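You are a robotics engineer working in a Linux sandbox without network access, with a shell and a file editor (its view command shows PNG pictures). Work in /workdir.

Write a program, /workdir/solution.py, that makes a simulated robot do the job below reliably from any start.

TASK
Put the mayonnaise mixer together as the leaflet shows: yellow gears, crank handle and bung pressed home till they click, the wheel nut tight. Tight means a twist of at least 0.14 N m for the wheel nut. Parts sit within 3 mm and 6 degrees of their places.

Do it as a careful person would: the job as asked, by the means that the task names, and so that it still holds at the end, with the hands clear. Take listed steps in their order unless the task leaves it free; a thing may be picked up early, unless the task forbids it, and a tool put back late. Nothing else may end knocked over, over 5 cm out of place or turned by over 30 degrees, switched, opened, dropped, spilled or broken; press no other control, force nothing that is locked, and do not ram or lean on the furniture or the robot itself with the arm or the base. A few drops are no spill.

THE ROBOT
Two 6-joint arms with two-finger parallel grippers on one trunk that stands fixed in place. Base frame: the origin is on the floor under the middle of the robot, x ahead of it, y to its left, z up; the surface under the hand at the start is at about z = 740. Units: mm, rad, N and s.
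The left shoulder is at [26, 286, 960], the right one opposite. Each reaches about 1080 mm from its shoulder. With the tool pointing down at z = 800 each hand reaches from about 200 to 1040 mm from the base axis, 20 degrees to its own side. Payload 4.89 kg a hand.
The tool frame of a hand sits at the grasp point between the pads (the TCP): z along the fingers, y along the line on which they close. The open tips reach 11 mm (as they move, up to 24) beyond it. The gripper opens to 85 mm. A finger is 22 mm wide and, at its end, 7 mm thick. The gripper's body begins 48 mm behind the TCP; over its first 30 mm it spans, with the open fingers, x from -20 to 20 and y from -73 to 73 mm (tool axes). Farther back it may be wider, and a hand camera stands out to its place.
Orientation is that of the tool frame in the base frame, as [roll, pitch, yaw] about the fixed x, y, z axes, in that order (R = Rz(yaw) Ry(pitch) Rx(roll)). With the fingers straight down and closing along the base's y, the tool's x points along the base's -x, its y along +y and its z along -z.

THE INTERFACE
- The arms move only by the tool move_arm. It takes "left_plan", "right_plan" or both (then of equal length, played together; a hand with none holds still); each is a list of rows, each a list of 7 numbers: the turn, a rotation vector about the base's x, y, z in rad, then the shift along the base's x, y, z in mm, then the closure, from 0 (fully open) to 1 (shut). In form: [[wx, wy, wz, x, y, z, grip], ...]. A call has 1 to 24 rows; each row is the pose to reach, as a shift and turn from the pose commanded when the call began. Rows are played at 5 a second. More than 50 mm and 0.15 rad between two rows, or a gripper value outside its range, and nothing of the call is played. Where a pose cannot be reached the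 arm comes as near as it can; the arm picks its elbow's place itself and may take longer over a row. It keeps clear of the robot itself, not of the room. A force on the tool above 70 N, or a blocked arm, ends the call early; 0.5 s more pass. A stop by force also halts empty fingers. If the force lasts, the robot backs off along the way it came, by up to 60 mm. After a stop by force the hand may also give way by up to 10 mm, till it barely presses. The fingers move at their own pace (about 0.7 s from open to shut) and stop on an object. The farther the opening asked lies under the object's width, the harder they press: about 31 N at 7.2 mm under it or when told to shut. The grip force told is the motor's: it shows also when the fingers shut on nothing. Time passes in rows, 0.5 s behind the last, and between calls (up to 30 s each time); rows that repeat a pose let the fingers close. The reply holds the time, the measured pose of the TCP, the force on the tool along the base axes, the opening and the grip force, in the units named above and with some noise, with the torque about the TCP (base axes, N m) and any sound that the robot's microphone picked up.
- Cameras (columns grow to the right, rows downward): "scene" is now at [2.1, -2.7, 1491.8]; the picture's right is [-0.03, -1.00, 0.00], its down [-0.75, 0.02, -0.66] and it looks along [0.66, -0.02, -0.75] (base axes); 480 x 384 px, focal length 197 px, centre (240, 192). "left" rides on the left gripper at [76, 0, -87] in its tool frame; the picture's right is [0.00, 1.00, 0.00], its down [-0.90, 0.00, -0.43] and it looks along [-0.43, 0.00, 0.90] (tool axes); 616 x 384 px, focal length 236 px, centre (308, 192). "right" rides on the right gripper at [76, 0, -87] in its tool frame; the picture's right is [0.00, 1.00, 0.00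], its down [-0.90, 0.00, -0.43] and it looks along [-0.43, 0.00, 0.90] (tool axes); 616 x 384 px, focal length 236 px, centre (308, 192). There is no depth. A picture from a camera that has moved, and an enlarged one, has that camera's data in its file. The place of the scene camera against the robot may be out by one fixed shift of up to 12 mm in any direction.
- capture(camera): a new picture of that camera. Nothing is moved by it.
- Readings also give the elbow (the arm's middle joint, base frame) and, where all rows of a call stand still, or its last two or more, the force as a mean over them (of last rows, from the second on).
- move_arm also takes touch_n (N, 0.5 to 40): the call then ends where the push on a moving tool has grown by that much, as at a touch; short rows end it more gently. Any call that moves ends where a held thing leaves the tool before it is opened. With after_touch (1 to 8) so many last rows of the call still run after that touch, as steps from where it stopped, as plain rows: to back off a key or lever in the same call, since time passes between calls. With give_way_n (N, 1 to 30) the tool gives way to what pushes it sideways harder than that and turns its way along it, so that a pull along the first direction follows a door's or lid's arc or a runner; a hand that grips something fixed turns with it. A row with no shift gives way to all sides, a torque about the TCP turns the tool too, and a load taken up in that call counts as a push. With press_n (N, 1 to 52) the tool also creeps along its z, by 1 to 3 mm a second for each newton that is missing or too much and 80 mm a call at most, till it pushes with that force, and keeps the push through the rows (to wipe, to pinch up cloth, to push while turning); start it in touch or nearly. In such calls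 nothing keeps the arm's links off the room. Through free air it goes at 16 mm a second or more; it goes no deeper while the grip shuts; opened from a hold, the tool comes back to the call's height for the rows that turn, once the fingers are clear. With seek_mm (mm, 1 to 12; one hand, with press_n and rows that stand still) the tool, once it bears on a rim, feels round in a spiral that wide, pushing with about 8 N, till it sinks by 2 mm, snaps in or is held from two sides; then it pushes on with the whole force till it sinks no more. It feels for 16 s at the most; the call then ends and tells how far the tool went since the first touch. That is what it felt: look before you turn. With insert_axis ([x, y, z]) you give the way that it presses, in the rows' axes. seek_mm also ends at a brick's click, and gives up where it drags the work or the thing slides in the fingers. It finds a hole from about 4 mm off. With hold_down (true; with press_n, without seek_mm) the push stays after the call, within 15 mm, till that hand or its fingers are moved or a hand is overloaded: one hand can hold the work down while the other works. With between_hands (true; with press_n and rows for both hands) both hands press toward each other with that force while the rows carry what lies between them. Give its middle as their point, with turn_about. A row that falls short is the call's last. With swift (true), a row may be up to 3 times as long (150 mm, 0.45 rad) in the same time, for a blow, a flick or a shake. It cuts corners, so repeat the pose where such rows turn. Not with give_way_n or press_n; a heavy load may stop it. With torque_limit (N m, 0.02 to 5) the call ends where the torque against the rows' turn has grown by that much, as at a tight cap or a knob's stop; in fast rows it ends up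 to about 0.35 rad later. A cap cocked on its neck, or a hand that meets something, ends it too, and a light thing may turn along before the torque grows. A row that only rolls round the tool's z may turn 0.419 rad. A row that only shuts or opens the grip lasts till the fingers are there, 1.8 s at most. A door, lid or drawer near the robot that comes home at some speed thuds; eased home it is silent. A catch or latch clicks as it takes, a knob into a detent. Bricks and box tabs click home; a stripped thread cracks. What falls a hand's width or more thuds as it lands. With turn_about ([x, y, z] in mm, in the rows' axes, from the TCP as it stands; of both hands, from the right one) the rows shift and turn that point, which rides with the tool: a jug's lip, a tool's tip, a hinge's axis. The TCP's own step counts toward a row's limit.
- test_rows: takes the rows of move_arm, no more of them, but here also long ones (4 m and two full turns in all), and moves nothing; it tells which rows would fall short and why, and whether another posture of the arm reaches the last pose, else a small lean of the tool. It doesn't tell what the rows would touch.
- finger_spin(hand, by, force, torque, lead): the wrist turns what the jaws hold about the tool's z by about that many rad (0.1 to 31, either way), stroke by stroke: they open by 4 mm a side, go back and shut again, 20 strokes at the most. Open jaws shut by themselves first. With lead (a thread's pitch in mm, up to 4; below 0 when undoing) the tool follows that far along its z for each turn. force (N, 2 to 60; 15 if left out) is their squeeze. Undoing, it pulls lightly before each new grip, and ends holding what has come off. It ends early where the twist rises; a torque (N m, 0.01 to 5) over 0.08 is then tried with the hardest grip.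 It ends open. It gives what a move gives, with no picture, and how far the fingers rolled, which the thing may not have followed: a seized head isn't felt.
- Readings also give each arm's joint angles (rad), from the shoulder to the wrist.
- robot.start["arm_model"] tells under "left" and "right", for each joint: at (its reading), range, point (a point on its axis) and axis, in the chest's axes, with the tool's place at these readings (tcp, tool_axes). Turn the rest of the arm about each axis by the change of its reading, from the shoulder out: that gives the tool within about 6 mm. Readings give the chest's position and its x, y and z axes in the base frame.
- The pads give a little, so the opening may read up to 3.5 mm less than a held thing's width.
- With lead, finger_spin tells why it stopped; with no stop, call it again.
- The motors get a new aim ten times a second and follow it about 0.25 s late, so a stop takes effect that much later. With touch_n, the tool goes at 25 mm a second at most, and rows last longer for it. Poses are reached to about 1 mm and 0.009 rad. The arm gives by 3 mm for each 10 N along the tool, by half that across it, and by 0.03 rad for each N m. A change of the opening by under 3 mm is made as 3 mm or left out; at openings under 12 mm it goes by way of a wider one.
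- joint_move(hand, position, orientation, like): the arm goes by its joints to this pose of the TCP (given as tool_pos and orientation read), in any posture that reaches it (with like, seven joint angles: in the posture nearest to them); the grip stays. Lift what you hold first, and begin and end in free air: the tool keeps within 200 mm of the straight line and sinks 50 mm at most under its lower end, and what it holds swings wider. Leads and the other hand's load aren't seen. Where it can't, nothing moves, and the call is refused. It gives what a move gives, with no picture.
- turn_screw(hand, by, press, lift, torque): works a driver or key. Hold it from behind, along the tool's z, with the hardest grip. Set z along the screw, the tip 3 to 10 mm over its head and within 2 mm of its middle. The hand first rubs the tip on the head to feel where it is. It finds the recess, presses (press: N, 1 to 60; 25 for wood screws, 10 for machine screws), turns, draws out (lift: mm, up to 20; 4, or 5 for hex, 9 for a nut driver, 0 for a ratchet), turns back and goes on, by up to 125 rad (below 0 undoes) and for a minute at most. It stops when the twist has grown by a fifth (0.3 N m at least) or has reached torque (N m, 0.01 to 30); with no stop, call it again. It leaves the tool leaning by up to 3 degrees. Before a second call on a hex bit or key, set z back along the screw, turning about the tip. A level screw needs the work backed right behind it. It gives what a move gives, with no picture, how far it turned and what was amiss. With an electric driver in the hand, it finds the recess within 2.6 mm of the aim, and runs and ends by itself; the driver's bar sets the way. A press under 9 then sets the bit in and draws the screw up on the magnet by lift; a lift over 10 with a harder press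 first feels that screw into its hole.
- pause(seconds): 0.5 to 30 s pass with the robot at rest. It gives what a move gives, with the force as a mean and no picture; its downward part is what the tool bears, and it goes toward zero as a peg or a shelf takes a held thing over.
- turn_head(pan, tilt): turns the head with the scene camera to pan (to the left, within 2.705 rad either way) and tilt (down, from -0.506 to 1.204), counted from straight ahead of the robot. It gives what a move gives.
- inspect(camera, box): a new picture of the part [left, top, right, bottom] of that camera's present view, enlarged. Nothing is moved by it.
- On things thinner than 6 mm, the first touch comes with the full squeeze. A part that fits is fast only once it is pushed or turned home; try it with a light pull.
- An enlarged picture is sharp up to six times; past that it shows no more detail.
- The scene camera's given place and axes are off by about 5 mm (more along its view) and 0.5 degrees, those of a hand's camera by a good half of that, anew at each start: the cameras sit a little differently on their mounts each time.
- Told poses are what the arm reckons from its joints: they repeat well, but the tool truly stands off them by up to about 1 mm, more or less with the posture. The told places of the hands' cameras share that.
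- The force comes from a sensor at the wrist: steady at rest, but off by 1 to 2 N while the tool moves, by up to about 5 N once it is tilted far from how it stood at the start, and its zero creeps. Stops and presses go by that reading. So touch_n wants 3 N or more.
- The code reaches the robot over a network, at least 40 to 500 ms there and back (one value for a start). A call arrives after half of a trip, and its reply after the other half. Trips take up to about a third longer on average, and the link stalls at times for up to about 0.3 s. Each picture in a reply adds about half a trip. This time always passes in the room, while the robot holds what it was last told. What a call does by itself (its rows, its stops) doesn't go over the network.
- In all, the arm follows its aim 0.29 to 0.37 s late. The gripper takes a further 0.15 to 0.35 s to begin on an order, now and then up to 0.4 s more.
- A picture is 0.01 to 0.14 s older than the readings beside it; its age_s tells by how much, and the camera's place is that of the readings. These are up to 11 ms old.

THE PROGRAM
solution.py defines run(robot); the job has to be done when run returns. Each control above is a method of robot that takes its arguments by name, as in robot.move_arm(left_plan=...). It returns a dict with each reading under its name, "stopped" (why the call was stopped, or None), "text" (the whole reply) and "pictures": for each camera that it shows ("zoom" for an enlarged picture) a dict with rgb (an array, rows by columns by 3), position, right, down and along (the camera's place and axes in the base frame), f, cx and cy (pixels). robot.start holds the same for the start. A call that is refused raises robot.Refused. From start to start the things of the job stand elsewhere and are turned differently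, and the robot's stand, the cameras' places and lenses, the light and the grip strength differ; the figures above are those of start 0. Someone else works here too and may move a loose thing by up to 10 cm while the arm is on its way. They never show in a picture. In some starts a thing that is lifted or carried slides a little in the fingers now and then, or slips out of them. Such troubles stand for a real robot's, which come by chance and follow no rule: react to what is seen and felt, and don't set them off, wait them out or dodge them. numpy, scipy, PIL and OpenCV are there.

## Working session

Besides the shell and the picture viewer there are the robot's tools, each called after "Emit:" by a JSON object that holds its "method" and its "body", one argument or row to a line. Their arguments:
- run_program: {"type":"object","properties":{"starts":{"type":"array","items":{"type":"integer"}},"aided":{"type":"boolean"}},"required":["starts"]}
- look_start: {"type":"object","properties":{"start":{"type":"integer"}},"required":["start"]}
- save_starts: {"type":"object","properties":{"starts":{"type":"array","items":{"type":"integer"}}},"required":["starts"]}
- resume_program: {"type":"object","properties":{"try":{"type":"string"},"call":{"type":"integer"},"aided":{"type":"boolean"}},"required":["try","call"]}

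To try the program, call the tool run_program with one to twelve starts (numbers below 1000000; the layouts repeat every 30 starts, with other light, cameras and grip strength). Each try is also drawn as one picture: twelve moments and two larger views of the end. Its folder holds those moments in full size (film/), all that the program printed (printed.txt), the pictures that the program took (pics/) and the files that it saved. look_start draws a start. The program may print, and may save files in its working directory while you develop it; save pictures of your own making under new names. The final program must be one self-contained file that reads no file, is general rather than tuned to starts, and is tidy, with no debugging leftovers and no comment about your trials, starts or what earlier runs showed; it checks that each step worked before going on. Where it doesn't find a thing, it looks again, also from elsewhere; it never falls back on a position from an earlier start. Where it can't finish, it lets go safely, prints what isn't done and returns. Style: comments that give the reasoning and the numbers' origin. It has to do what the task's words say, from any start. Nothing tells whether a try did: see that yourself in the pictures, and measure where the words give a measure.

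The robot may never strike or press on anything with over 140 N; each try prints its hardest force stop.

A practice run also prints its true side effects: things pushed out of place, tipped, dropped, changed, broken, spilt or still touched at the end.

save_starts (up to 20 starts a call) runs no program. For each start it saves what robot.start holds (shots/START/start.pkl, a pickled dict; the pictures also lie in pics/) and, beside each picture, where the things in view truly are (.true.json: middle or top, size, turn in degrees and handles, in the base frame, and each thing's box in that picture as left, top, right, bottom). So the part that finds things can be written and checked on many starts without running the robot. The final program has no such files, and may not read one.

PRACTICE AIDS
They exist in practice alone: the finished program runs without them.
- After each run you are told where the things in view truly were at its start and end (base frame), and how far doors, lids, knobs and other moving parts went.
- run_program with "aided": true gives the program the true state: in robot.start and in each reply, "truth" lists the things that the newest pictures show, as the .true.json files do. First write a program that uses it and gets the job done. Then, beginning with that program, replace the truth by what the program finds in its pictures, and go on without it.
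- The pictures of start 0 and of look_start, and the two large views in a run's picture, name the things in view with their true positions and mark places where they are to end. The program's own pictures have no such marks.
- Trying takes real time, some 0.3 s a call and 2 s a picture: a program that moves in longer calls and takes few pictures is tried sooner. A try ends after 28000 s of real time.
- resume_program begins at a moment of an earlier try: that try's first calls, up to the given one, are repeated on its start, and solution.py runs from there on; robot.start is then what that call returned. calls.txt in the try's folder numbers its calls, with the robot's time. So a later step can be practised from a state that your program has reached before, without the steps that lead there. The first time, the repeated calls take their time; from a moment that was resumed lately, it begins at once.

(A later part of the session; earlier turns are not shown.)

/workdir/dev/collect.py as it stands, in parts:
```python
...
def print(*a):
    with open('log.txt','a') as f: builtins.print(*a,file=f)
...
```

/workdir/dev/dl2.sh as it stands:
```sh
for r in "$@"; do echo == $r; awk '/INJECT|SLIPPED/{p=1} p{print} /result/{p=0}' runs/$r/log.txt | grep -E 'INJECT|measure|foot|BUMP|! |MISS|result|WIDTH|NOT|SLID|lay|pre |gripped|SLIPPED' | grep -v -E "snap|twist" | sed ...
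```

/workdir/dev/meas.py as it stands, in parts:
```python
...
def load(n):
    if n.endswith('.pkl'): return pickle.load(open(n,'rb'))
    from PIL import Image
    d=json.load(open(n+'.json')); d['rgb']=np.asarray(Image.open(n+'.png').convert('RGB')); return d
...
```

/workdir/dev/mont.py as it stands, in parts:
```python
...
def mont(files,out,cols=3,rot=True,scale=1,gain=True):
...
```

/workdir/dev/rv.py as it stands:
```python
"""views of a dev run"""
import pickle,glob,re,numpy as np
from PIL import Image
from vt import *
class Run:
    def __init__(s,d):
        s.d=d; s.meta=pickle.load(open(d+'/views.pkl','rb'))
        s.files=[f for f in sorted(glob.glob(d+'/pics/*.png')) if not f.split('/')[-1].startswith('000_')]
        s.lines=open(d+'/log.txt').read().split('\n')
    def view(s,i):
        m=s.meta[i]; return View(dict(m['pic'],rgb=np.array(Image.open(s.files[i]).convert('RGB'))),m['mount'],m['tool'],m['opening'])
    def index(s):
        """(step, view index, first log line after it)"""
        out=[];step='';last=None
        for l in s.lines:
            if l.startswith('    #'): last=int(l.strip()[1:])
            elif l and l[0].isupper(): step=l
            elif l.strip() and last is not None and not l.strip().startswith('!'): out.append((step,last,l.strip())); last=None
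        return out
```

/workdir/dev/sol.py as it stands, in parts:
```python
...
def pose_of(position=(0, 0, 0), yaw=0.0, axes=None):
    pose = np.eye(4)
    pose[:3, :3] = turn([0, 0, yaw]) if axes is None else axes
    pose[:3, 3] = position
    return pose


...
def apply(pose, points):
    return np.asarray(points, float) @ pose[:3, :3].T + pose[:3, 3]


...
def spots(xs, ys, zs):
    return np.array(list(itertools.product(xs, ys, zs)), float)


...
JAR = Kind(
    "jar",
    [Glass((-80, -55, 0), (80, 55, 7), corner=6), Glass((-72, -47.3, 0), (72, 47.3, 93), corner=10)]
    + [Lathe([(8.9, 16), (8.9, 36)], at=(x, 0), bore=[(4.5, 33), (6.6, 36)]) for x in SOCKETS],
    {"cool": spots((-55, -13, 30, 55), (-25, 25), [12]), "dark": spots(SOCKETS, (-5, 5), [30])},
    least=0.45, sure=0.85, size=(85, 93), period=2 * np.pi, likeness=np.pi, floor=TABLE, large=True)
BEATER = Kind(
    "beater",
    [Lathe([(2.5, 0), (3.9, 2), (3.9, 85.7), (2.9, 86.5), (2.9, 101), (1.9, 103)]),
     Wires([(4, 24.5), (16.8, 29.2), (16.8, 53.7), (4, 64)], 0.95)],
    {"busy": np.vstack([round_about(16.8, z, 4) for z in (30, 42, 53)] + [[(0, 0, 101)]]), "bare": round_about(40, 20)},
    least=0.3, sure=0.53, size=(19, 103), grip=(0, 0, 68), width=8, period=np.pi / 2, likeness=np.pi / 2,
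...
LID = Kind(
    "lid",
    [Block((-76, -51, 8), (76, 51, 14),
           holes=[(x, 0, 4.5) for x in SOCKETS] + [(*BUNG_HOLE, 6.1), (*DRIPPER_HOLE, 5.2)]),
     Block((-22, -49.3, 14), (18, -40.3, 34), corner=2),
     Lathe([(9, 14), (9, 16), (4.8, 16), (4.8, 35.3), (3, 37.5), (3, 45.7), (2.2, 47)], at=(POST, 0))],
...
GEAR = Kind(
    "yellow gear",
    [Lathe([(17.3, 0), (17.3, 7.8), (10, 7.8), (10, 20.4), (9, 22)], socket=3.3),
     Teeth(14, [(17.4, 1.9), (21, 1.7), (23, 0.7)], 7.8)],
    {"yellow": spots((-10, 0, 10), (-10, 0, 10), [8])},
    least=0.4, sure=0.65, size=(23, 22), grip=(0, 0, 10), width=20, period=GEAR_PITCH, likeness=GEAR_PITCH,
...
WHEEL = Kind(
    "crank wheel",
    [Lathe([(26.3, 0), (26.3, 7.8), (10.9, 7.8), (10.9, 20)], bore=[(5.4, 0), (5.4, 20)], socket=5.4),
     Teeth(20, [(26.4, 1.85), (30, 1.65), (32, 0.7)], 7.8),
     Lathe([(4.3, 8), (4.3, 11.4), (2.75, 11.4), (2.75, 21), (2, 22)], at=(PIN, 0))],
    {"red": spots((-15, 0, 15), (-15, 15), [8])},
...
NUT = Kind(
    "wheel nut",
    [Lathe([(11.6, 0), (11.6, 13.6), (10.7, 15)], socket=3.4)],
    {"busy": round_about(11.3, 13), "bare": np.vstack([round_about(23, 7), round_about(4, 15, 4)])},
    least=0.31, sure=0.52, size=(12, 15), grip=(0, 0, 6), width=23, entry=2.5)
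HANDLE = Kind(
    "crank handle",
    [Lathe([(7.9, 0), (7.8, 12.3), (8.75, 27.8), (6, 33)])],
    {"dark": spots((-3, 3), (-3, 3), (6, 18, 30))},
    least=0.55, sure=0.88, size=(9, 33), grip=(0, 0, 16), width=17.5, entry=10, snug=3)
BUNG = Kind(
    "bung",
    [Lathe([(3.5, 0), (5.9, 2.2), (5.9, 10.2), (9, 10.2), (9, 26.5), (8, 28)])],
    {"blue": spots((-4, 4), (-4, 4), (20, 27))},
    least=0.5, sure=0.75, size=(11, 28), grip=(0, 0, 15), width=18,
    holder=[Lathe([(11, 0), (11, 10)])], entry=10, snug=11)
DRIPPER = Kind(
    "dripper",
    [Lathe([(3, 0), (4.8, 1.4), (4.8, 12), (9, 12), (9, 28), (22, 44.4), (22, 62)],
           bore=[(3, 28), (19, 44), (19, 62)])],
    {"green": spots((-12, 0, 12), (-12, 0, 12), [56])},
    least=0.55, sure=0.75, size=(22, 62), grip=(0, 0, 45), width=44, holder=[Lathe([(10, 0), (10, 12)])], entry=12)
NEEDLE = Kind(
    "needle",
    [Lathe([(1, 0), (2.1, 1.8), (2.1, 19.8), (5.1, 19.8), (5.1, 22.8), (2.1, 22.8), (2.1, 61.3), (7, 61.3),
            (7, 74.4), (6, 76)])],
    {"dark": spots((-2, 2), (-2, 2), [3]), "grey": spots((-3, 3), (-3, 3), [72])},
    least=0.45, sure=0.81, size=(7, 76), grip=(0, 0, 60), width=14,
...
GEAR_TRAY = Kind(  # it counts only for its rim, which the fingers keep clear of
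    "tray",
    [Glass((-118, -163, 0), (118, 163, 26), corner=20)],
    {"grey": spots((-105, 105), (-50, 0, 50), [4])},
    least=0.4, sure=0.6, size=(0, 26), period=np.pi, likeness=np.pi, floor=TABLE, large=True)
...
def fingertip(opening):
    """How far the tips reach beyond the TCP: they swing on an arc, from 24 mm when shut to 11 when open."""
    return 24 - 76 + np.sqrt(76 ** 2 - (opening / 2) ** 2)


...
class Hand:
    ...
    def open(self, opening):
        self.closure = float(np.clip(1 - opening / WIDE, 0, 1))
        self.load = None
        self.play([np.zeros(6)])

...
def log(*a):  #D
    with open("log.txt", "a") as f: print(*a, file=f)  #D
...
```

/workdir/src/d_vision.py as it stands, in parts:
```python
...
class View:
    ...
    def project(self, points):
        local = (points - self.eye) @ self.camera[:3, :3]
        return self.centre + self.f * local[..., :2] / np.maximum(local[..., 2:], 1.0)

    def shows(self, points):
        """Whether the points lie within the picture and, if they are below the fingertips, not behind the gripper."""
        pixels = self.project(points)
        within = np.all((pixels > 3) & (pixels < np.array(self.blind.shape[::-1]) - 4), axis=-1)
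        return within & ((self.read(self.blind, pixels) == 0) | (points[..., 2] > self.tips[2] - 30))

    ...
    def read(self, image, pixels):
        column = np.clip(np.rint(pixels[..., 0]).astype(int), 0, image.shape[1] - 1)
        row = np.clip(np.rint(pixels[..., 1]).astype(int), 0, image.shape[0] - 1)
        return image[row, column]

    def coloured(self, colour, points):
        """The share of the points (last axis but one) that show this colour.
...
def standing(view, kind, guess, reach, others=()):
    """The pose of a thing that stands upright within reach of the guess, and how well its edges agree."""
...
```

```bash
cd /workdir; grep -E "finds|calib" runs/026_start162/log.txt | sed 's/array//g' | cut -c1-170; echo; awk '/^WHEEL NUT/{p=1} p' runs/026_start156/log.txt | grep -v -E '^    #|swing|ways' | sed 's/array//g' | cut -c1-170 | head -90
```

```text
  finds lid [(1.1, ([719., 283.])), (0.61, ([720., 308.])), (0.56, ([737., 318.]))]
calib left [ 0.78  1.27 -2.93] [ 0.94 -2.57 -1.56] [ 0.52 -0.18] 0.18
  finds beater [(0.65, ([562., 349.])), (0.64, ([558., 249.])), (0.38, ([684., 358.]))]
  finds beater [(0.64, ([558., 249.])), (0.38, ([684., 358.])), (0.37, ([499., 319.]))]
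  finds jar [(1.05, ([696.,  19.])), (0.88, ([723.,  23.])), (0.51, ([732.,  59.]))]
calib right [-1.85  1.46 -6.45] [-1.65  0.36  0.2 ] [-0.54 -0.73] 0.2
  finds yellow gear [(0.99, ([ 581., -327.])), (0.99, ([ 584., -227.])), (0.25, ([ 563., -330.]))]
  finds yellow gear [(0.99, ([ 584., -227.]))]
  finds crank wheel [(0.95, ([ 689., -230.]))]
  finds dripper [(1.16, ([ 799., -223.])), (0.17, ([ 822., -211.]))]
  finds bung [(1.15, ([ 796., -363.]))]
  finds needle [(0.51, ([ 684., -370.])), (0.41, ([ 788., -358.])), (0.38, ([ 688., -311.]))]
  finds needle [(0.51, ([ 586., -349.])), (0.51, ([ 688., -370.])), (0.41, ([ 691., -327.]))]
  finds needle [(0.49, ([ 684., -368.])), (0.25, ([ 700., -313.])), (0.18, ([ 687., -323.]))]
  finds needle [(0.3, ([ 542., -176.])), (0.22, ([ 688., -298.])), (0.21, ([ 598., -245.]))]
  finds needle [(0.41, ([ 688., -368.])), (0.29, ([ 690., -329.])), (0.22, ([ 783., -365.]))]

WHEEL NUT
  confirm wheel nut 0.45 [-0.66 -0.3   0.  ] 0.0 
  pre 0.76 [-0.23  0.35] -0.0 heading 0.0 off [0.4  0.18 0.27]
  gripped 0.71 23.1 [ 0.5   0.21 29.4 ] 43.8
  INJECT drop wheel nut [ 684.18 -316.05  910.84]
    ! right  ['heard: thud'] [ 657.6 -316.5  923. ] 84.8 t 428.7
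  SLIPPED [ 684.18 -316.05  910.84]
  confirm wheel nut 0.01 [-1.11 -0.06  0.  ] -0.1 
  finds wheel nut [(0.6, ([ 640., -315.])), (0.46, ([ 501., -177.])), (0.44, ([ 505., -390.]))]
  finds wheel nut [(0.59, ([ 798., -382.])), (0.58, ([ 601., -415.])), (0.58, ([ 705., -415.]))]
  finds wheel nut [(0.61, ([ 640., -315.])), (0.39, ([ 705., -413.])), (0.38, ([ 847., -144.]))]
  measure wheel nut [(0.5, 178), (0.4, 5), (0.24, 122), (0.19, 90), (0.39, 3)] [ 640.32 -314.96  751.06] [ 639.88 -314.92  751.5 ]
  foot 22.9 [ 640.4 -314.7  776.5] -0.46
  measure wheel nut [(0.62, 2)] [ 400.33   -0.23 1176.4 ] [ 399.91   -0.49 1177.32]
  pre 0.71 [-0.14 -0.13] 123.5 heading 0.15 off [-0.62  0.13  0.58]
  gripped 0.7 22.9 [-0.68 -0.34 29.81] 43.7
  mixer 0.67 [ 1.2  -0.02] 0.19
  refine lid 0.62 [ 0.01 -0.27] 0.0
  grip 0.67 0.7 [-0.17  0.01 -0.01  0.02 -0.07 -0.  ] [-0.   -0.01 -0.47 -0.07 -0.75 -0.  ] 
  mixer 0.7 [-0.35 -0.06] -0.02
  aim [0, 0] miss [ 0.8  -0.68] tilt 0.2 heading 0.02
  touch wheel nut -0.4 [-0.3, 0.5, 1.3]
  spin [723.1 117.6 898.3] -0.41 13.003 34.9 [-0.01, -0.14, -0.01]
  spin [722.1 117.6 897.1] -0.85 13.003 34.9 [-0.05, -0.08, -0.01]
    ! left the grip shut on nothing [] [720.7 116.4 902.8] 0.0 t 727.2
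  spin [720.7 116.4 902.8] -1.9 10.577 0.0 [-0.07, -0.16, -0.01]
  NOTTIGHT 36.583
    ! left the jaws are shut, and hold nothing [] [720.7 116.4 902.8] 0.0 t 729.5
  spin [720.7 116.4 902.8] -1.9 0.0 0.0 [-0.06, -0.12, -0.01]
  confirm wheel nut 0.63 [-2.55 -0.03 -0.  ] 116.0 
  pre 0.54 [-1.46  0.07] 116.0 heading 0.02 off [1.63 0.36 0.37]
  gripped 0.47 23.1 [ 0.8   0.74 29.32] 43.7
  mixer 0.04 [ 1.36 -3.05] -2.08
    ! right stopped in row 3 (right hand): the held thing left the tool; the commanded pose is now the measured one [] [ 701.1   84.7 1023.8] 0.0 t 761.2
  SLIPPED [700.44  85.38 994.48]
  confirm wheel nut 0.0 [0. 0. 0.] 115.5 
  finds wheel nut [(0.66, ([554., 300.])), (0.58, ([909., -74.])), (0.54, ([898., -18.]))]
  finds wheel nut [(0.73, ([879.,  21.])), (0.69, ([903., -76.])), (0.62, ([862., 176.]))]
  finds wheel nut [(0.64, ([550., 305.])), (0.62, ([909., -74.])), (0.52, ([900., -18.]))]
  measure wheel nut [(0.0, 90), (0.43, 91), (0.0, 90)] [684.73 147.   758.53] [699.48 150.48 755.6 ]
  foot 0.0 [665.2 159.8 776.2] -0.59
  BUMPED 97.51743108262588
  finds wheel nut [(0.71, ([554., 302.])), (0.56, ([886., 203.])), (0.47, ([882.,  97.]))]
  finds wheel nut [(0.64, ([508., 240.])), (0.62, ([546., 296.])), (0.6, ([882.,  32.]))]
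  finds wheel nut [(0.65, ([555., 305.])), (0.48, ([883.,  20.])), (0.47, ([858., 150.]))]
  measure wheel nut [(0.39, 91), (0.19, 8), (0.32, 87)] [684.52 147.16 757.47] [682.36 152.26 755.6 ]
  measure wheel nut [(0.32, 20), (0.26, 98), (0.27, 161), (0.3, 163)] [554.24 304.79 749.2 ] [554.38 301.85 751.5 ]
  measure wheel nut [(0.0, 90), (0.0, 0), (0.0, 180), (0.0, 90)] [706.16 161.58 755.6 ] [706.16 161.58 755.6 ]
  finds wheel nut [(0.59, ([905., -54.])), (0.51, ([898.,  -1.])), (0.44, ([ 888., -121.]))]
  finds wheel nut [(0.78, ([ 903., -131.])), (0.64, ([ 509., -179.])), (0.61, ([915., -54.]))]
  finds wheel nut [(0.66, ([910., -54.])), (0.46, ([898.,  -1.])), (0.45, ([ 502., -175.]))]
  measure wheel nut [(0.16, 86), (0.1, 88)] [647.87 124.72 748.66] [647.1  124.23 755.6 ]
  measure wheel nut [(0.29, 69), (0.29, 112)] [612.9   53.86 762.18] [608.24  56.53 755.6 ]
  measure wheel nut [(0.28, 99), (0.15, 75)] [ 899.95 -137.08  752.15] [ 902.64 -138.62  755.6 ]
  finds wheel nut [(0.59, ([558., 292.])), (0.47, ([802., 223.])), (0.44, ([561., 389.]))]
  finds wheel nut [(0.79, ([558., 284.])), (0.76, ([563., 304.])), (0.57, ([800., 175.]))]
  finds wheel nut [(0.68, ([550., 304.])), (0.43, ([563., 391.])), (0.4, ([801., 223.]))]
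  measure wheel nut [(0.08, 74), (0.14, 24), (0.16, 96), (0.33, 165), (0.08, 70)] [554.85 305.69 745.85] [563.27 289.07 755.6 ]
  measure wheel nut [(0.2, 94), (0.17, 20), (0.09, 72), (0.31, 165), (0.24, 98)] [555.09 305.14 745.6 ] [556.66 300.25 755.6 ]
  measure wheel nut [(0.05, 79), (0.06, 75)] [809.58 166.94 760.1 ] [806.57 170.76 755.6 ]
```

```bash
cd /workdir; for r in runs/017_* runs/025_start15[257] runs/026_start1{55,56,60,61}; do grep -E "^  spin" $r/log.txt | python -c "
import sys,re
o=[]
for l in sys.stdin:
    v=[float(x) for x in re.findall(r'-?\d+\.?\d*',l)]; o.append(v)
if o: print('$r'[5:], ' | '.join('%4.1f %4.1f %.1f h%5.2f r%4.1f t%.2f'%(v[0]-o[0][0],v[1]-o[0][1],v[2],v[3],v[4],(v[6]**2+v[7]**2)**.5) for v in o))"; done; grep -n finger_spin runs/026_start156/calls.txt
```

```text
017_start101  0.0  0.0 895.9 h-0.46 r13.0 t0.11 |  0.2 -0.9 893.7 h-0.89 r13.0 t0.07 |  0.1 -0.5 893.0 h 0.71 r11.7 t0.06
017_start102  0.0  0.0 896.5 h-0.47 r13.0 t0.16 |  0.0  0.2 895.6 h-0.90 r13.0 t0.16 |  0.1  1.1 893.5 h 0.73 r11.8 t0.15
017_start103  0.0  0.0 897.8 h-0.44 r13.0 t0.13 |  0.1 -0.5 896.6 h-0.87 r13.0 t0.07 |  0.1  0.3 894.4 h 0.87 r11.7 t0.09
017_start104  0.0  0.0 898.7 h-0.46 r13.0 t0.02 |  0.8 -0.4 897.3 h-0.88 r13.0 t0.03 | -0.4 -0.3 895.1 h 0.91 r11.4 t0.09
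017_start91  0.0  0.0 897.5 h-0.44 r13.0 t0.09 | -1.0 -0.3 896.0 h-0.87 r13.0 t0.07 |  0.2  0.0 894.3 h 0.85 r11.6 t0.13
017_start94  0.0  0.0 897.4 h-0.42 r13.0 t0.13 |  0.3  0.1 895.5 h-0.84 r13.0 t0.05 | -0.1 -0.7 894.9 h 0.84 r11.6 t0.04
017_start95  0.0  0.0 896.9 h-0.45 r13.0 t0.02 |  0.3 -0.7 895.7 h-0.89 r13.0 t0.04 |  0.0 -0.7 895.0 h-0.16 r11.3 t0.04
017_start96  0.0  0.0 897.7 h-0.42 r13.0 t0.12 |  0.0 -0.7 895.9 h-0.86 r13.0 t0.12 |  0.1  0.8 895.1 h 1.06 r11.4 t0.13
017_start97  0.0  0.0 896.4 h-0.42 r13.0 t0.11 |  0.2 -1.2 896.3 h-0.84 r13.0 t0.11 |  0.2  0.1 895.8 h 1.08 r11.4 t0.09
017_start98  0.0  0.0 896.7 h-0.39 r13.0 t0.10 |  0.2 -0.5 893.9 h-0.82 r13.0 t0.14 |  0.7 -0.4 892.1 h 0.78 r11.6 t0.13
017_start99  0.0  0.0 897.6 h-0.39 r13.0 t0.04 | -0.2 -0.1 896.2 h-0.81 r13.0 t0.03 | -0.2 -0.6 894.1 h 1.15 r11.3 t0.04
025_start152  0.0  0.0 897.0 h-0.44 r13.0 t0.06 |  0.7  0.0 894.8 h-0.87 r13.0 t0.06 |  0.4  1.0 893.6 h 0.01 r11.5 t0.15
025_start155  0.0  0.0 896.0 h-0.47 r13.0 t0.20 |  0.1  0.0 894.7 h-0.91 r13.0 t0.13 |  0.0 -0.6 892.2 h-2.01 r10.8 t0.13
025_start157  0.0  0.0 896.4 h-0.43 r13.0 t0.04 |  0.5 -1.1 895.2 h-0.87 r13.0 t0.09 |  0.5 -0.8 892.6 h-0.11 r11.6 t0.07
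026_start155  0.0  0.0 896.5 h-0.47 r13.0 t0.04 | -0.6  0.7 894.4 h-0.89 r13.0 t0.06 | -0.3  0.2 893.8 h 0.75 r11.6 t0.04
026_start156  0.0  0.0 898.3 h-0.41 r13.0 t0.14 | -1.0  0.0 897.1 h-0.85 r13.0 t0.09 | -2.4 -1.2 902.8 h-1.90 r10.6 t0.17 | -2.4 -1.2 902.8 h-1.90 r 0.0 t0.13
026_start160  0.0  0.0 897.7 h-0.39 r13.0 t0.08 | -0.6 -0.1 895.2 h-0.83 r13.0 t0.03 | -0.1 -1.3 893.8 h-1.93 r10.9 t0.06
026_start161  0.0  0.0 896.3 h-0.46 r13.0 t0.13 | -0.4 -0.5 895.7 h-0.90 r13.0 t0.10 |  0.2 -0.1 894.2 h-1.97 r10.5 t0.11
323:323 620.1 s finger_spin
325:325 672.4 s finger_spin
327:327 727.2 s finger_spin
328:328 729.5 s finger_spin
```

```bash
cd /workdir; cat > tmp/b.py <<'E'
import sys; sys.path.insert(0,'/workdir/dev')
from rv import *
r=Run('runs/026_start162'); n=len(r.meta); print(n)
ims=[]
P=np.array([797,-294,790.])
for i in range(n-35,n):
    v=r.view(i)
    if v.shows(P[None])[0] and v.f>300:
        c=v.project(P).astype(int); a=np.pad(v.rgb,((90,90),(90,90),(0,0)))[c[1]:c[1]+180,c[0]:c[0]+180]
        ims.append(cv2.resize(a.astype('uint8'),None,fx=1.6,fy=1.6)); 
        pose=pose_of([797,-294,746])
        p,s=standing(v,NEEDLE,pose,4)
        print(i,round(s,2),p[:2,3],[(c,round(float(v.coloured(c,apply(p,pts))),2)) for c,pts in NEEDLE.paint.items()], v.read(v.smooth,v.project(apply(p,[0,0,72]))),v.read(v.smooth,v.project(apply(p,[0,0,3]))))
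mont(ims[:8],'tmp/m.png',4,rot=True,gain=False)
E
python tmp/b.py
```

```text
80
50 0.71 [ 797.32 -292.82] [('dark', 1.0), ('grey', 0.0)] [195.85 164.3  140.22] [59.67 52.15 46.63]
51 0.71 [ 797.33 -292.82] [('dark', 1.0), ('grey', 0.0)] [191.08 160.11 136.29] [60.35 52.26 48.26]
58 0.67 [ 796.84 -293.15] [('dark', 1.0), ('grey', 0.0)] [203.81 169.42 144.77] [62.88 54.92 49.58]
64 0.69 [ 797.95 -292.22] [('dark', 1.0), ('grey', 0.0)] [174.54 146.51 124.92] [59.82 51.43 46.9 ]
```

View /workdir/tmp/m.png

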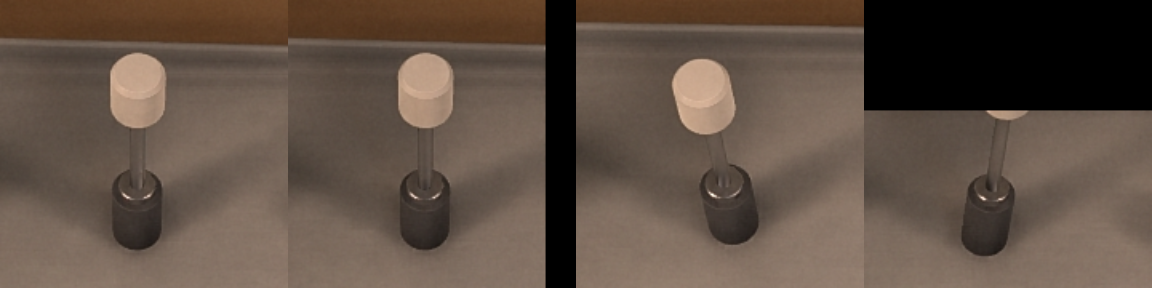

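```bash
cd /workdir; cat > dev/cast.py <<'E'
import sys; sys.path.insert(0,'/workdir/dev')
from rv import *
import os,json
out={}
def lr(rgb): 
    l=np.log(np.asarray(rgb)+4); return np.array([l[...,0]-l[...,1],l[...,2]-l[...,1]]).T
seen=set()
for d in sorted(glob.glob('runs/0[12]*')):
    st=d.split('start')[1]
    if not os.path.exists(d+'/views.pkl') or st in seen: continue
    r=Run(d)
    if not r.meta or 'things' not in r.meta[0]: continue
    idx=[i for i,m in enumerate(r.meta) if any(t[0]=='wheel nut' for t in m['things'])]
    if not idx: continue
    seen.add(st); i0=idx[0]; things=r.meta[i0]['things']; rec={}
    KK={k.name:k for k in (JAR,BEATER,LID,GEAR,WHEEL,NUT,HANDLE,BUNG,DRIPPER,NEEDLE,GEAR_TRAY)}
    for i in range(i0-7,i0):
        v=r.view(i)
        if i==i0-7: rec['Rmed']=np.median(lr(v.smooth.reshape(-1,3)[::7]),axis=0); 
        for name,pose,seated in things:
            if seated or pose[1,3]>50: continue
            for c,pts in KK[name].paint.items():
                P=apply(pose,pts)
                if c!='busy' and v.shows(P).all(): rec.setdefault(name+'/'+c,np.median(lr(v.read(v.smooth,v.project(P))),axis=0))
    # left: lid, jar
    j=[i for i,m in enumerate(r.meta) if any(t[0]=='jar' for t in m['things'])][0]
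    th=r.meta[j+1]['things']
    for name,i in (('lid',0),('jar',j-1),('beater',6)):
        pose=[t[1] for t in th if t[0]==name][0]; v=r.view(i)
        for c,pts in KK[name].paint.items():
            if c!='busy': rec['L'+name+'/'+c]=np.median(lr(v.read(v.smooth,v.project(apply(pose,pts)))),axis=0)
    rec['Lmed']=np.median(lr(r.view(0).smooth.reshape(-1,3)[::7]),axis=0)
    for side in ('left','right'):
        a=np.array(Image.open(d+f'/pics/000_{side}.png').convert('RGB')).astype(float); rec[side+'pic']=cv2.resize(a,(154,96),interpolation=cv2.INTER_AREA)
    rec['Rview']=cv2.resize(r.view(i0-7).rgb,(154,96),interpolation=cv2.INTER_AREA); rec['Lview']=cv2.resize(r.view(0).rgb,(154,96),interpolation=cv2.INTER_AREA)
    out[st]=rec
pickle.dump(out,open('tmp/cast.pkl','wb'))
keys=sorted({k for r in out.values() for k in r if 'pic' not in k and 'view' not in k})
print(len(out))
for k in keys:
    a=np.array([r[k] for r in out.values() if k in r]); print('%-20s n%3d red %5.2f..%5.2f sd %.3f  blue %5.2f..%5.2f sd %.3f'%(k,len(a),a[:,0].min(),a[:,0].max(),a[:,0].std(),a[:,1].min(),a[:,1].max(),a[:,1].std()))
E
time python dev/cast.py
```

```text
69
Lbeater/bare         n 69 red -0.10.. 0.10 sd 0.041  blue -0.16.. 0.05 sd 0.042
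Ljar/cool            n 69 red -0.21.. 0.02 sd 0.058  blue -0.18.. 0.02 sd 0.048
Ljar/dark            n 69 red -0.15.. 0.09 sd 0.055  blue -0.18.. 0.07 sd 0.060
Llid/pale            n 69 red -0.03.. 0.14 sd 0.040  blue -0.29..-0.09 sd 0.041
Lmed                 n 69 red -0.04.. 0.17 sd 0.046  blue -0.22..-0.01 sd 0.048
Rmed                 n 69 red -0.04.. 0.21 sd 0.044  blue -0.28..-0.01 sd 0.057
bung/blue            n 69 red -0.48..-0.27 sd 0.039  blue  0.24.. 0.45 sd 0.047
crank handle/dark    n 69 red -0.08.. 0.14 sd 0.045  blue -0.17.. 0.08 sd 0.053
crank wheel/red      n 69 red  0.97.. 1.24 sd 0.065  blue -0.37..-0.10 sd 0.066
dripper/green        n 69 red -0.75..-0.40 sd 0.069  blue -0.94..-0.52 sd 0.090
needle/dark          n 69 red -0.10.. 0.09 sd 0.043  blue -0.15.. 0.10 sd 0.053
needle/grey          n 69 red -0.05.. 0.13 sd 0.034  blue -0.18.. 0.01 sd 0.041
tray/grey            n 63 red -0.07.. 0.12 sd 0.039  blue -0.13.. 0.06 sd 0.045
wheel nut/bare       n 69 red -0.08.. 0.10 sd 0.037  blue -0.16.. 0.05 sd 0.045
yellow gear/yellow   n 69 red  0.18.. 0.37 sd 0.038  blue -1.65..-0.89 sd 0.156
real	0m11.650s
user	0m10.968s
sys	0m0.310s
```

```bash
cd /workdir; cat > tmp/c2.py <<'E'
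import pickle,numpy as np,cv2,sys
sys.path.insert(0,'dev'); from mont import mont
o=pickle.load(open('tmp/cast.pkl','rb'))
def lr(rgb): 
    l=np.log(np.asarray(rgb)+4); return np.stack([l[...,0]-l[...,1],l[...,2]-l[...,1]],-1)
ims=[]
for side,key in (('right','wheel nut/bare'),('left','Lbeater/bare')):
    A=np.array([lr(r[side+'pic']) for r in o.values()]); y=np.array([r[key] for r in o.values()])
    res=(A-y[:,None,None]).std(axis=0)
    print(side,y.std(0),res[...,0].min(),res[...,1].min())
    mean=np.mean([r[side+'pic'] for r in o.values()],axis=0)
    ims+= [cv2.resize(mean.astype('uint8'),None,fx=3,fy=3)]+[cv2.resize(np.repeat((255*np.clip(1-res[...,k]/0.06,0,1)).astype('uint8')[...,None],3,2),None,fx=3,fy=3) for k in (0,1)]
mont(ims,'tmp/m.png',3,rot=False,gain=False)
E
python tmp/c2.py
```

```text
right [0.03734017 0.04457691] 0.008808326447751386 0.01179903016480856
left [0.04149162 0.04216546] 0.015984104514069872 0.013252719941283091
```

View /workdir/tmp/m.png

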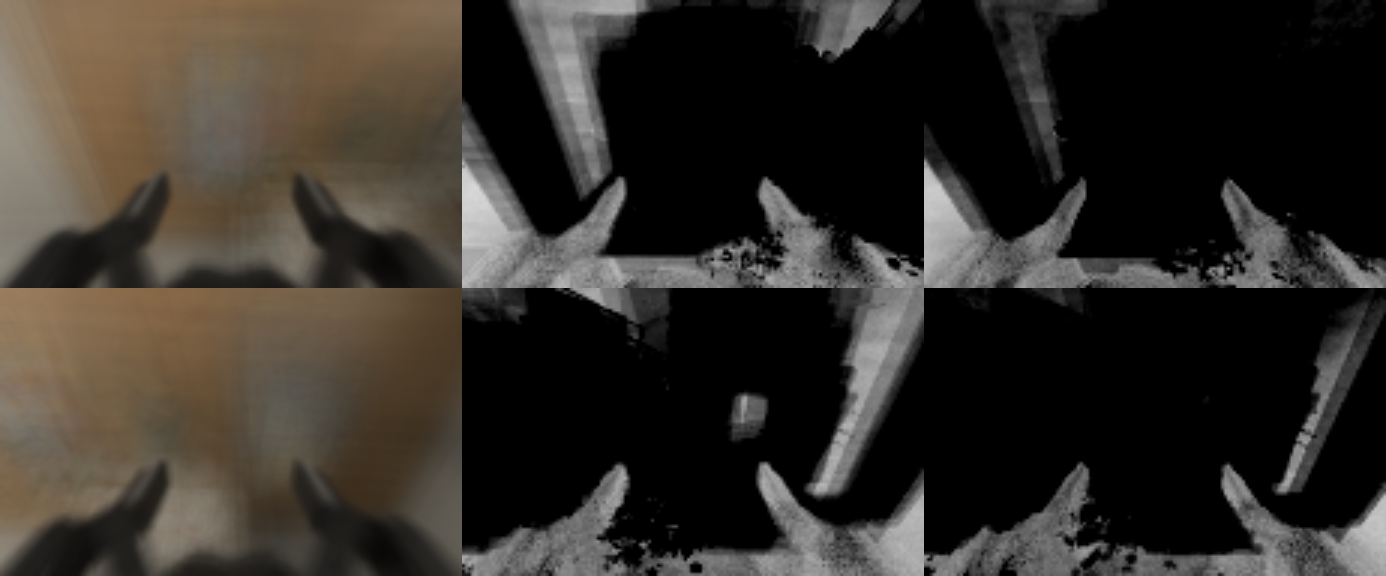

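```bash
cd /workdir; ls runs/026_start162/pics | head -5; cat > tmp/c3.py <<'E'
import sys; sys.path.insert(0,'/workdir/dev')
from rv import *
import json
o=pickle.load(open('tmp/cast.pkl','rb'))
def lr(rgb): 
    l=np.log(np.asarray(rgb)+4); return np.stack([l[...,0]-l[...,1],l[...,2]-l[...,1]],-1)
def est(v,tool,op):
    P=apply(tool,spots([11],np.outer((-1,1),op/2+np.arange(3,8)).ravel(),fingertip(op)-np.arange(6,34,2)))
    c=v.read(v.smooth,v.project(P))
    return np.median(lr(c),axis=0),np.median(c),P
E={};ims=[]
for st in list(o)+['162']:
    d=[d for d in sorted(glob.glob('runs/0[12]*start'+st)) if os.path.exists(d+'/views.pkl')]
    r=None
    for dd in d:
        rr=Run(dd)
        if rr.meta and 'things' in rr.meta[0] and any(t[0]=='bung' for t in rr.meta[-1]['things']): r=rr;break
    i0=[i for i,m in enumerate(r.meta) if any(t[0]=='yellow gear' for t in m['things'])][0]-7
    e={}
    for s,i in (('L',0),('R',i0)):
        v=r.view(i); e[s],b,P=est(v,r.meta[i]['tool'],r.meta[i]['opening'])
        if len(ims)<2 or st=='162':
            a=v.rgb.astype('uint8').copy()
            for p in v.project(P).astype(int): a[p[1],p[0]]=(255,0,255)
            ims.append(a[180:,100:520])
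    E[st]=e
print(E['162'])
for s in 'LR': a=np.array([e[s] for e in E.values()]); print(s,a.mean(0),a.std(0),a.min(0),a.max(0))
keys=sorted({k for r in o.values() for k in r if 'pic' not in k and 'view' not in k and 'med' not in k})
for k in keys:
    a=np.array([r[k]-E[st]['L' if k[0]=='L' else 'R'] for st,r in o.items() if k in r]); print('%-20s n%3d red %5.2f..%5.2f sd %.3f  blue %5.2f..%5.2f sd %.3f'%(k,len(a),a[:,0].min(),a[:,0].max(),a[:,0].std(),a[:,1].min(),a[:,1].max(),a[:,1].std()))
mont(ims,'tmp/m.png',2,rot=False)
E
python tmp/c3.py
```

```text
000_left.json
000_left.png
000_right.json
000_right.png
000_scene.jsonTraceback (most recent call last):
  File "/workdir/tmp/c3.py", line 18, in <module>
    i0=[i for i,m in enumerate(r.meta) if any(t[0]=='yellow gear' for t in m['things'])][0]-7
                               ^^^^^^
AttributeError: 'NoneType' object has no attribute 'meta'
```

View /workdir/tmp/m.png

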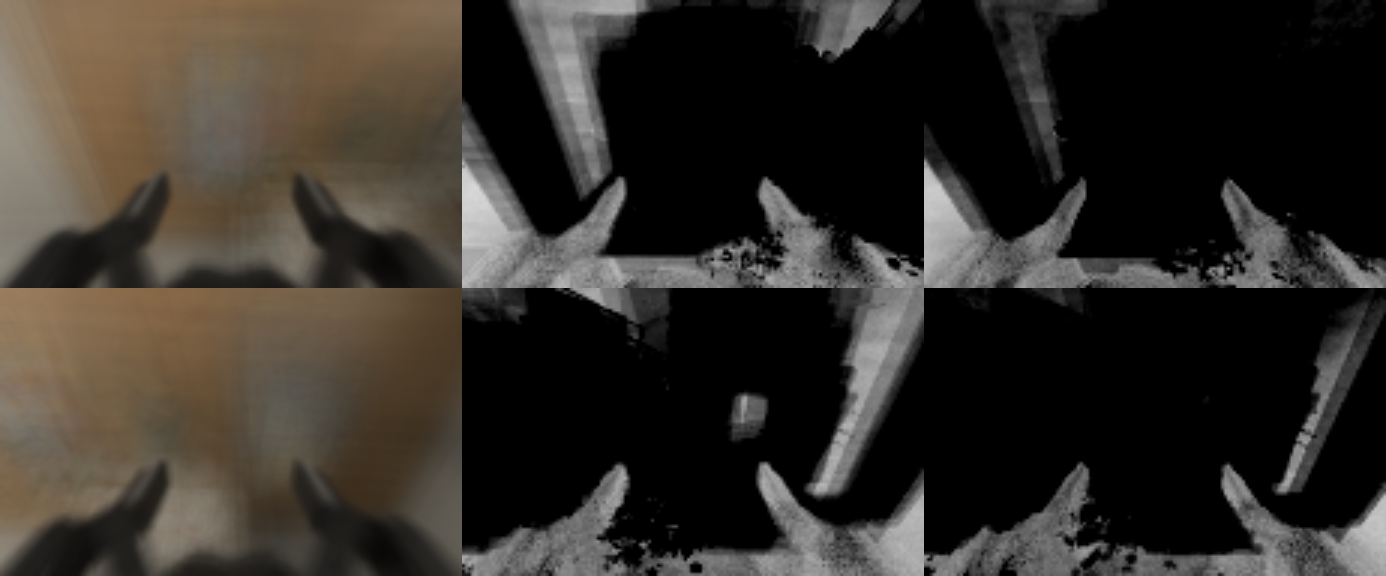

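```bash
cd /workdir; sed -i "s/any(t\[0\]=='bung' for t in rr.meta\[-1\]\['things'\])/any(t[0]=='bung' for m in rr.meta for t in m['things'])/; s/^    r=None/    r=None; last=st/" tmp/c3.py; sed -i "s/^    i0=\[i for/    if r is None: print('skip',st,d); continue\n    i0=[i for/; s/for st,r in o.items() if k in r/for st,r in o.items() if k in r and st in E/" tmp/c3.py; python tmp/c3.py
```

```text
{'L': array([-0.03,  0.02], dtype=float32), 'R': array([ 0.22, -0.17], dtype=float32)}
L [ 0.05 -0.06] [0.05 0.05] [-0.08 -0.19] [0.15 0.06]
R [ 0.05 -0.07] [0.05 0.05] [-0.04 -0.17] [0.22 0.05]
Lbeater/bare         n 69 red -0.12..-0.00 sd 0.022  blue -0.03.. 0.13 sd 0.027
Ljar/cool            n 69 red -0.24..-0.08 sd 0.034  blue -0.08.. 0.12 sd 0.026
Ljar/dark            n 69 red -0.13..-0.00 sd 0.029  blue -0.09.. 0.16 sd 0.033
Llid/pale            n 69 red -0.06.. 0.06 sd 0.023  blue -0.17..-0.01 sd 0.027
bung/blue            n 69 red -0.51..-0.38 sd 0.031  blue  0.38.. 0.49 sd 0.024
crank handle/dark    n 69 red -0.08.. 0.01 sd 0.017  blue -0.01.. 0.07 sd 0.019
crank wheel/red      n 69 red  0.93.. 1.15 sd 0.042  blue -0.25..-0.10 sd 0.027
dripper/green        n 69 red -0.75..-0.52 sd 0.052  blue -0.79..-0.55 sd 0.055
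needle/dark          n 69 red -0.11..-0.01 sd 0.021  blue -0.02.. 0.16 sd 0.026
needle/grey          n 69 red -0.09.. 0.02 sd 0.020  blue -0.05.. 0.05 sd 0.021
tray/grey            n 63 red -0.08..-0.01 sd 0.013  blue -0.01.. 0.07 sd 0.018
wheel nut/bare       n 69 red -0.08..-0.01 sd 0.017  blue -0.02.. 0.08 sd 0.020
yellow gear/yellow   n 69 red  0.18.. 0.24 sd 0.015  blue -1.55..-0.87 sd 0.127
```

```bash
cd /workdir; bash dev/dl2.sh 026_start153 | head -40; bash dev/dl2.sh 026_start155 | tail -22; bash dev/dl2.sh 026_start161 | tail -14; grep -h "finds needle" runs/026_start161/log.txt | tail -3 | sed 's/array//g'; grep -n -B8 -A3 "force" runs/026_start155/log.txt | grep -v '#' | cut -c1-200 | tail -12
```

```text
== 026_start153
  INJECT drop first beater [567.54 398.82 858.46]
    ! left  ['heard: thud'] [610.8 374.8 936.2] 85.2 t 89.4
  SLIPPED [567.54 398.82 858.46]
  measure beater (0.65, 90), (0.63, 90), (0.66, 90), (0.53, 93 [610.69 342.13 756.62]
  BUMPED 13.572108067554154
  BUMPED 52.42549441609947
  measure beater (0.68, 90), (0.69, 90), (0.67, 90), (0.54, 92 [610.35 342.05 757.92]
  BUMPED 10.523584608683336
  BUMPED 51.31843806109043
  measure beater (0.67, 90), (0.66, 90), (0.6, 92), (0.56, 92) [610.51 341.99 757.91]
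  BUMPED 12.661558605145729
  BUMPED 50.75540646494562
  measure beater (0.68, 90), (0.68, 91), (0.66, 91), (0.55, 93 [610.35 342.11 758.05]
  BUMPED 10.198862818837142
  BUMPED 51.98575726815545
  measure beater (0.68, 90), (0.66, 91), (0.67, 90), (0.56, 94 [610.33 341.98 757.92]
  BUMPED 12.234112781902695
  BUMPED 50.993203496046135
  INJECT drop wheel nut [ 721.14 -358.54  910.43]
    ! right  ['heard: thud'] [ 695.3 -358.8  922.6] 85.2 t 443.1
  SLIPPED [ 721.14 -358.54  910.43]
  measure wheel nut (0.47, 74), (0.33, 105) [ 539.65 -316.27  753.4 ]
  foot 0.0 [ 526.9 -315.6  768.7] -0.06
  BUMPED 5.236709079170964
  measure wheel nut (0.13, 111), (0.32, 11), (0.18, 72), (0.33, 7 [ 572.67 -213.5   755.82]
  measure wheel nut (0.4, 172), (0.46, 1), (0.19, 106), (0.47, 0) [ 647.   -365.96  751.6 ]
  pre 0.65 [ 0.02 -0.65] -45.0 heading 0.96 off [ 0.31 -0.64 -0.62]
  gripped 0.61 23.2 [ 0.26 -0.02 28.7 ] 29.9
  result wheel nut 0.62 [ 0.25 -0.02 -0.24] tilt 0.9 yaw -0.0 t 754.5
  INJECT drop dripper [ 786.77 -251.19  860.01]
    ! right  ['heard: thud'] [ 805.9 -289.1  910.1] 85.2 t 866.4
  SLIPPED [ 786.77 -251.19  860.01]
  measure dripper (0.81, 69), (0.29, 168), (0.12, 99) [ 789.39 -205.24  755.48]
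  BUMPED 1.4650758131267594
  foot 16.8 [ 790.3 -208.2  774.9] 1.84
    ! left the force on the tool passed its limit at 78 N (the readings are from after the stop) (hand on the other arm); the commanded
  measure dripper (0.48, 4) [ 421.72   11.47 1026.65]
  BUMPED 8.992012721406581
  measure dripper (0.23, 10) [ 429.61   16.99 1033.87]
  measure dripper (0.22, 9) [ 429.58   17.95 1033.74]
  gripped 0.66 23.2 [-0.25 -0.39 29.76] 33.2
  result wheel nut 0.77 [-0.03 -0.03 -0.2 ] tilt 0.9 yaw 0.0 t 851.6
  INJECT drop needle [ 774.45 -397.54  854.82]
    ! right  ['heard: thud'] [ 817.2 -388.7  926.6] 85.3 t 1017.5
  SLIPPED [ 774.45 -397.54  854.82]
  measure needle (0.19, 59), (0.26, 112), (0.17, 117) [ 648.08 -507.13  748.3 ]
  measure needle (0.23, 68), (0.2, 114) [ 751.35 -270.18  750.89]
  measure needle (0.24, 76), (0.19, 109), (0.24, 110) [ 602.45 -268.24  750.15]
  measure needle (0.24, 72), (0.23, 118), (0.21, 59), (0.2, 69 [ 736.61 -512.86  749.45]
  measure needle (0.19, 58), (0.2, 56), (0.22, 71), (0.22, 112 [ 757.46 -511.28  748.37]
  measure needle (0.31, 115), (0.0, 88), (0.22, 111) [ 562.03 -466.47  749.96]
  measure needle (0.3, 105), (0.0, 88), (0.28, 113), (0.22, 67 [ 853.15 -276.52  751.69]
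  measure needle (0.22, 66), (0.0, 88), (0.19, 67), (0.23, 116 [ 701.11 -266.45  747.51]
  measure needle (0.27, 74), (0.27, 100), (0.23, 110) [ 676.18 -267.37  752.67]
  finds needle [(0.56, ([ 891., -454.])), (0.55, ([ 896., -303.])), (0.54, ([ 560., -424.]))]
  finds needle [(0.59, ([ 558., -425.])), (0.54, ([ 891., -438.])), (0.52, ([ 896., -300.]))]
  finds needle [(0.58, ([ 564., -342.])), (0.57, ([ 642., -269.])), (0.52, ([ 854., -162.]))]
340-  measure dripper [(0.81, 69), (0.29, 168), (0.12, 99)] [ 789.39 -205.24  755.48] [ 787.91 -206.7   759.66]
341-  ways [(1.8, 0, 56), (1.8, 0.45, 24), (1.8, -0.45, 69), (-1.3, 0, 52), (-1.3, 0.45, 66), (-1.3, -0.45, 66)]
342-  BUMPED 1.4650758131267594
343-  foot 16.8 [ 790.3 -208.2  774.9] 1.84
344-  swing right [ 455.2 -112.   967.9] [-0.07  0.25 -0.97] [ 0.25 -0.93 -0.26] [ 0.26  0.03  0.    2.02  2.06  1.31 -1.57] [71.9, -410.0, 1385.0] 934.5
345-  swing right [439.8 -57.5 991.1] [-0.12  0.47 -0.88] [ 0.23 -0.85 -0.48] [ 0.26  0.03  0.    2.02  2.06  1.07 -1.57] [71.1, -410.2, 1384.9] 935.7
346-  swing right [ 426.8  -10.3 1026.8] [-0.18  0.66 -0.73] [ 0.19 -0.7  -0.69] [ 0.26  0.03  0.    2.02  2.06  0.81 -1.57] [71.1, -410.2, 1384.9] 936.8
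348:    ! left stopped in row 2 (left hand): the force on the tool passed its limit at 78 N (the readings are from after the stop) (hand on the other arm); the commanded pose is now the [] [ 411.4    
350-  measure dripper [(0.48, 4)] [ 421.72   11.47 1026.65] [ 421.8     8.29 1022.76]
351-  BUMPED 8.992012721406581
```

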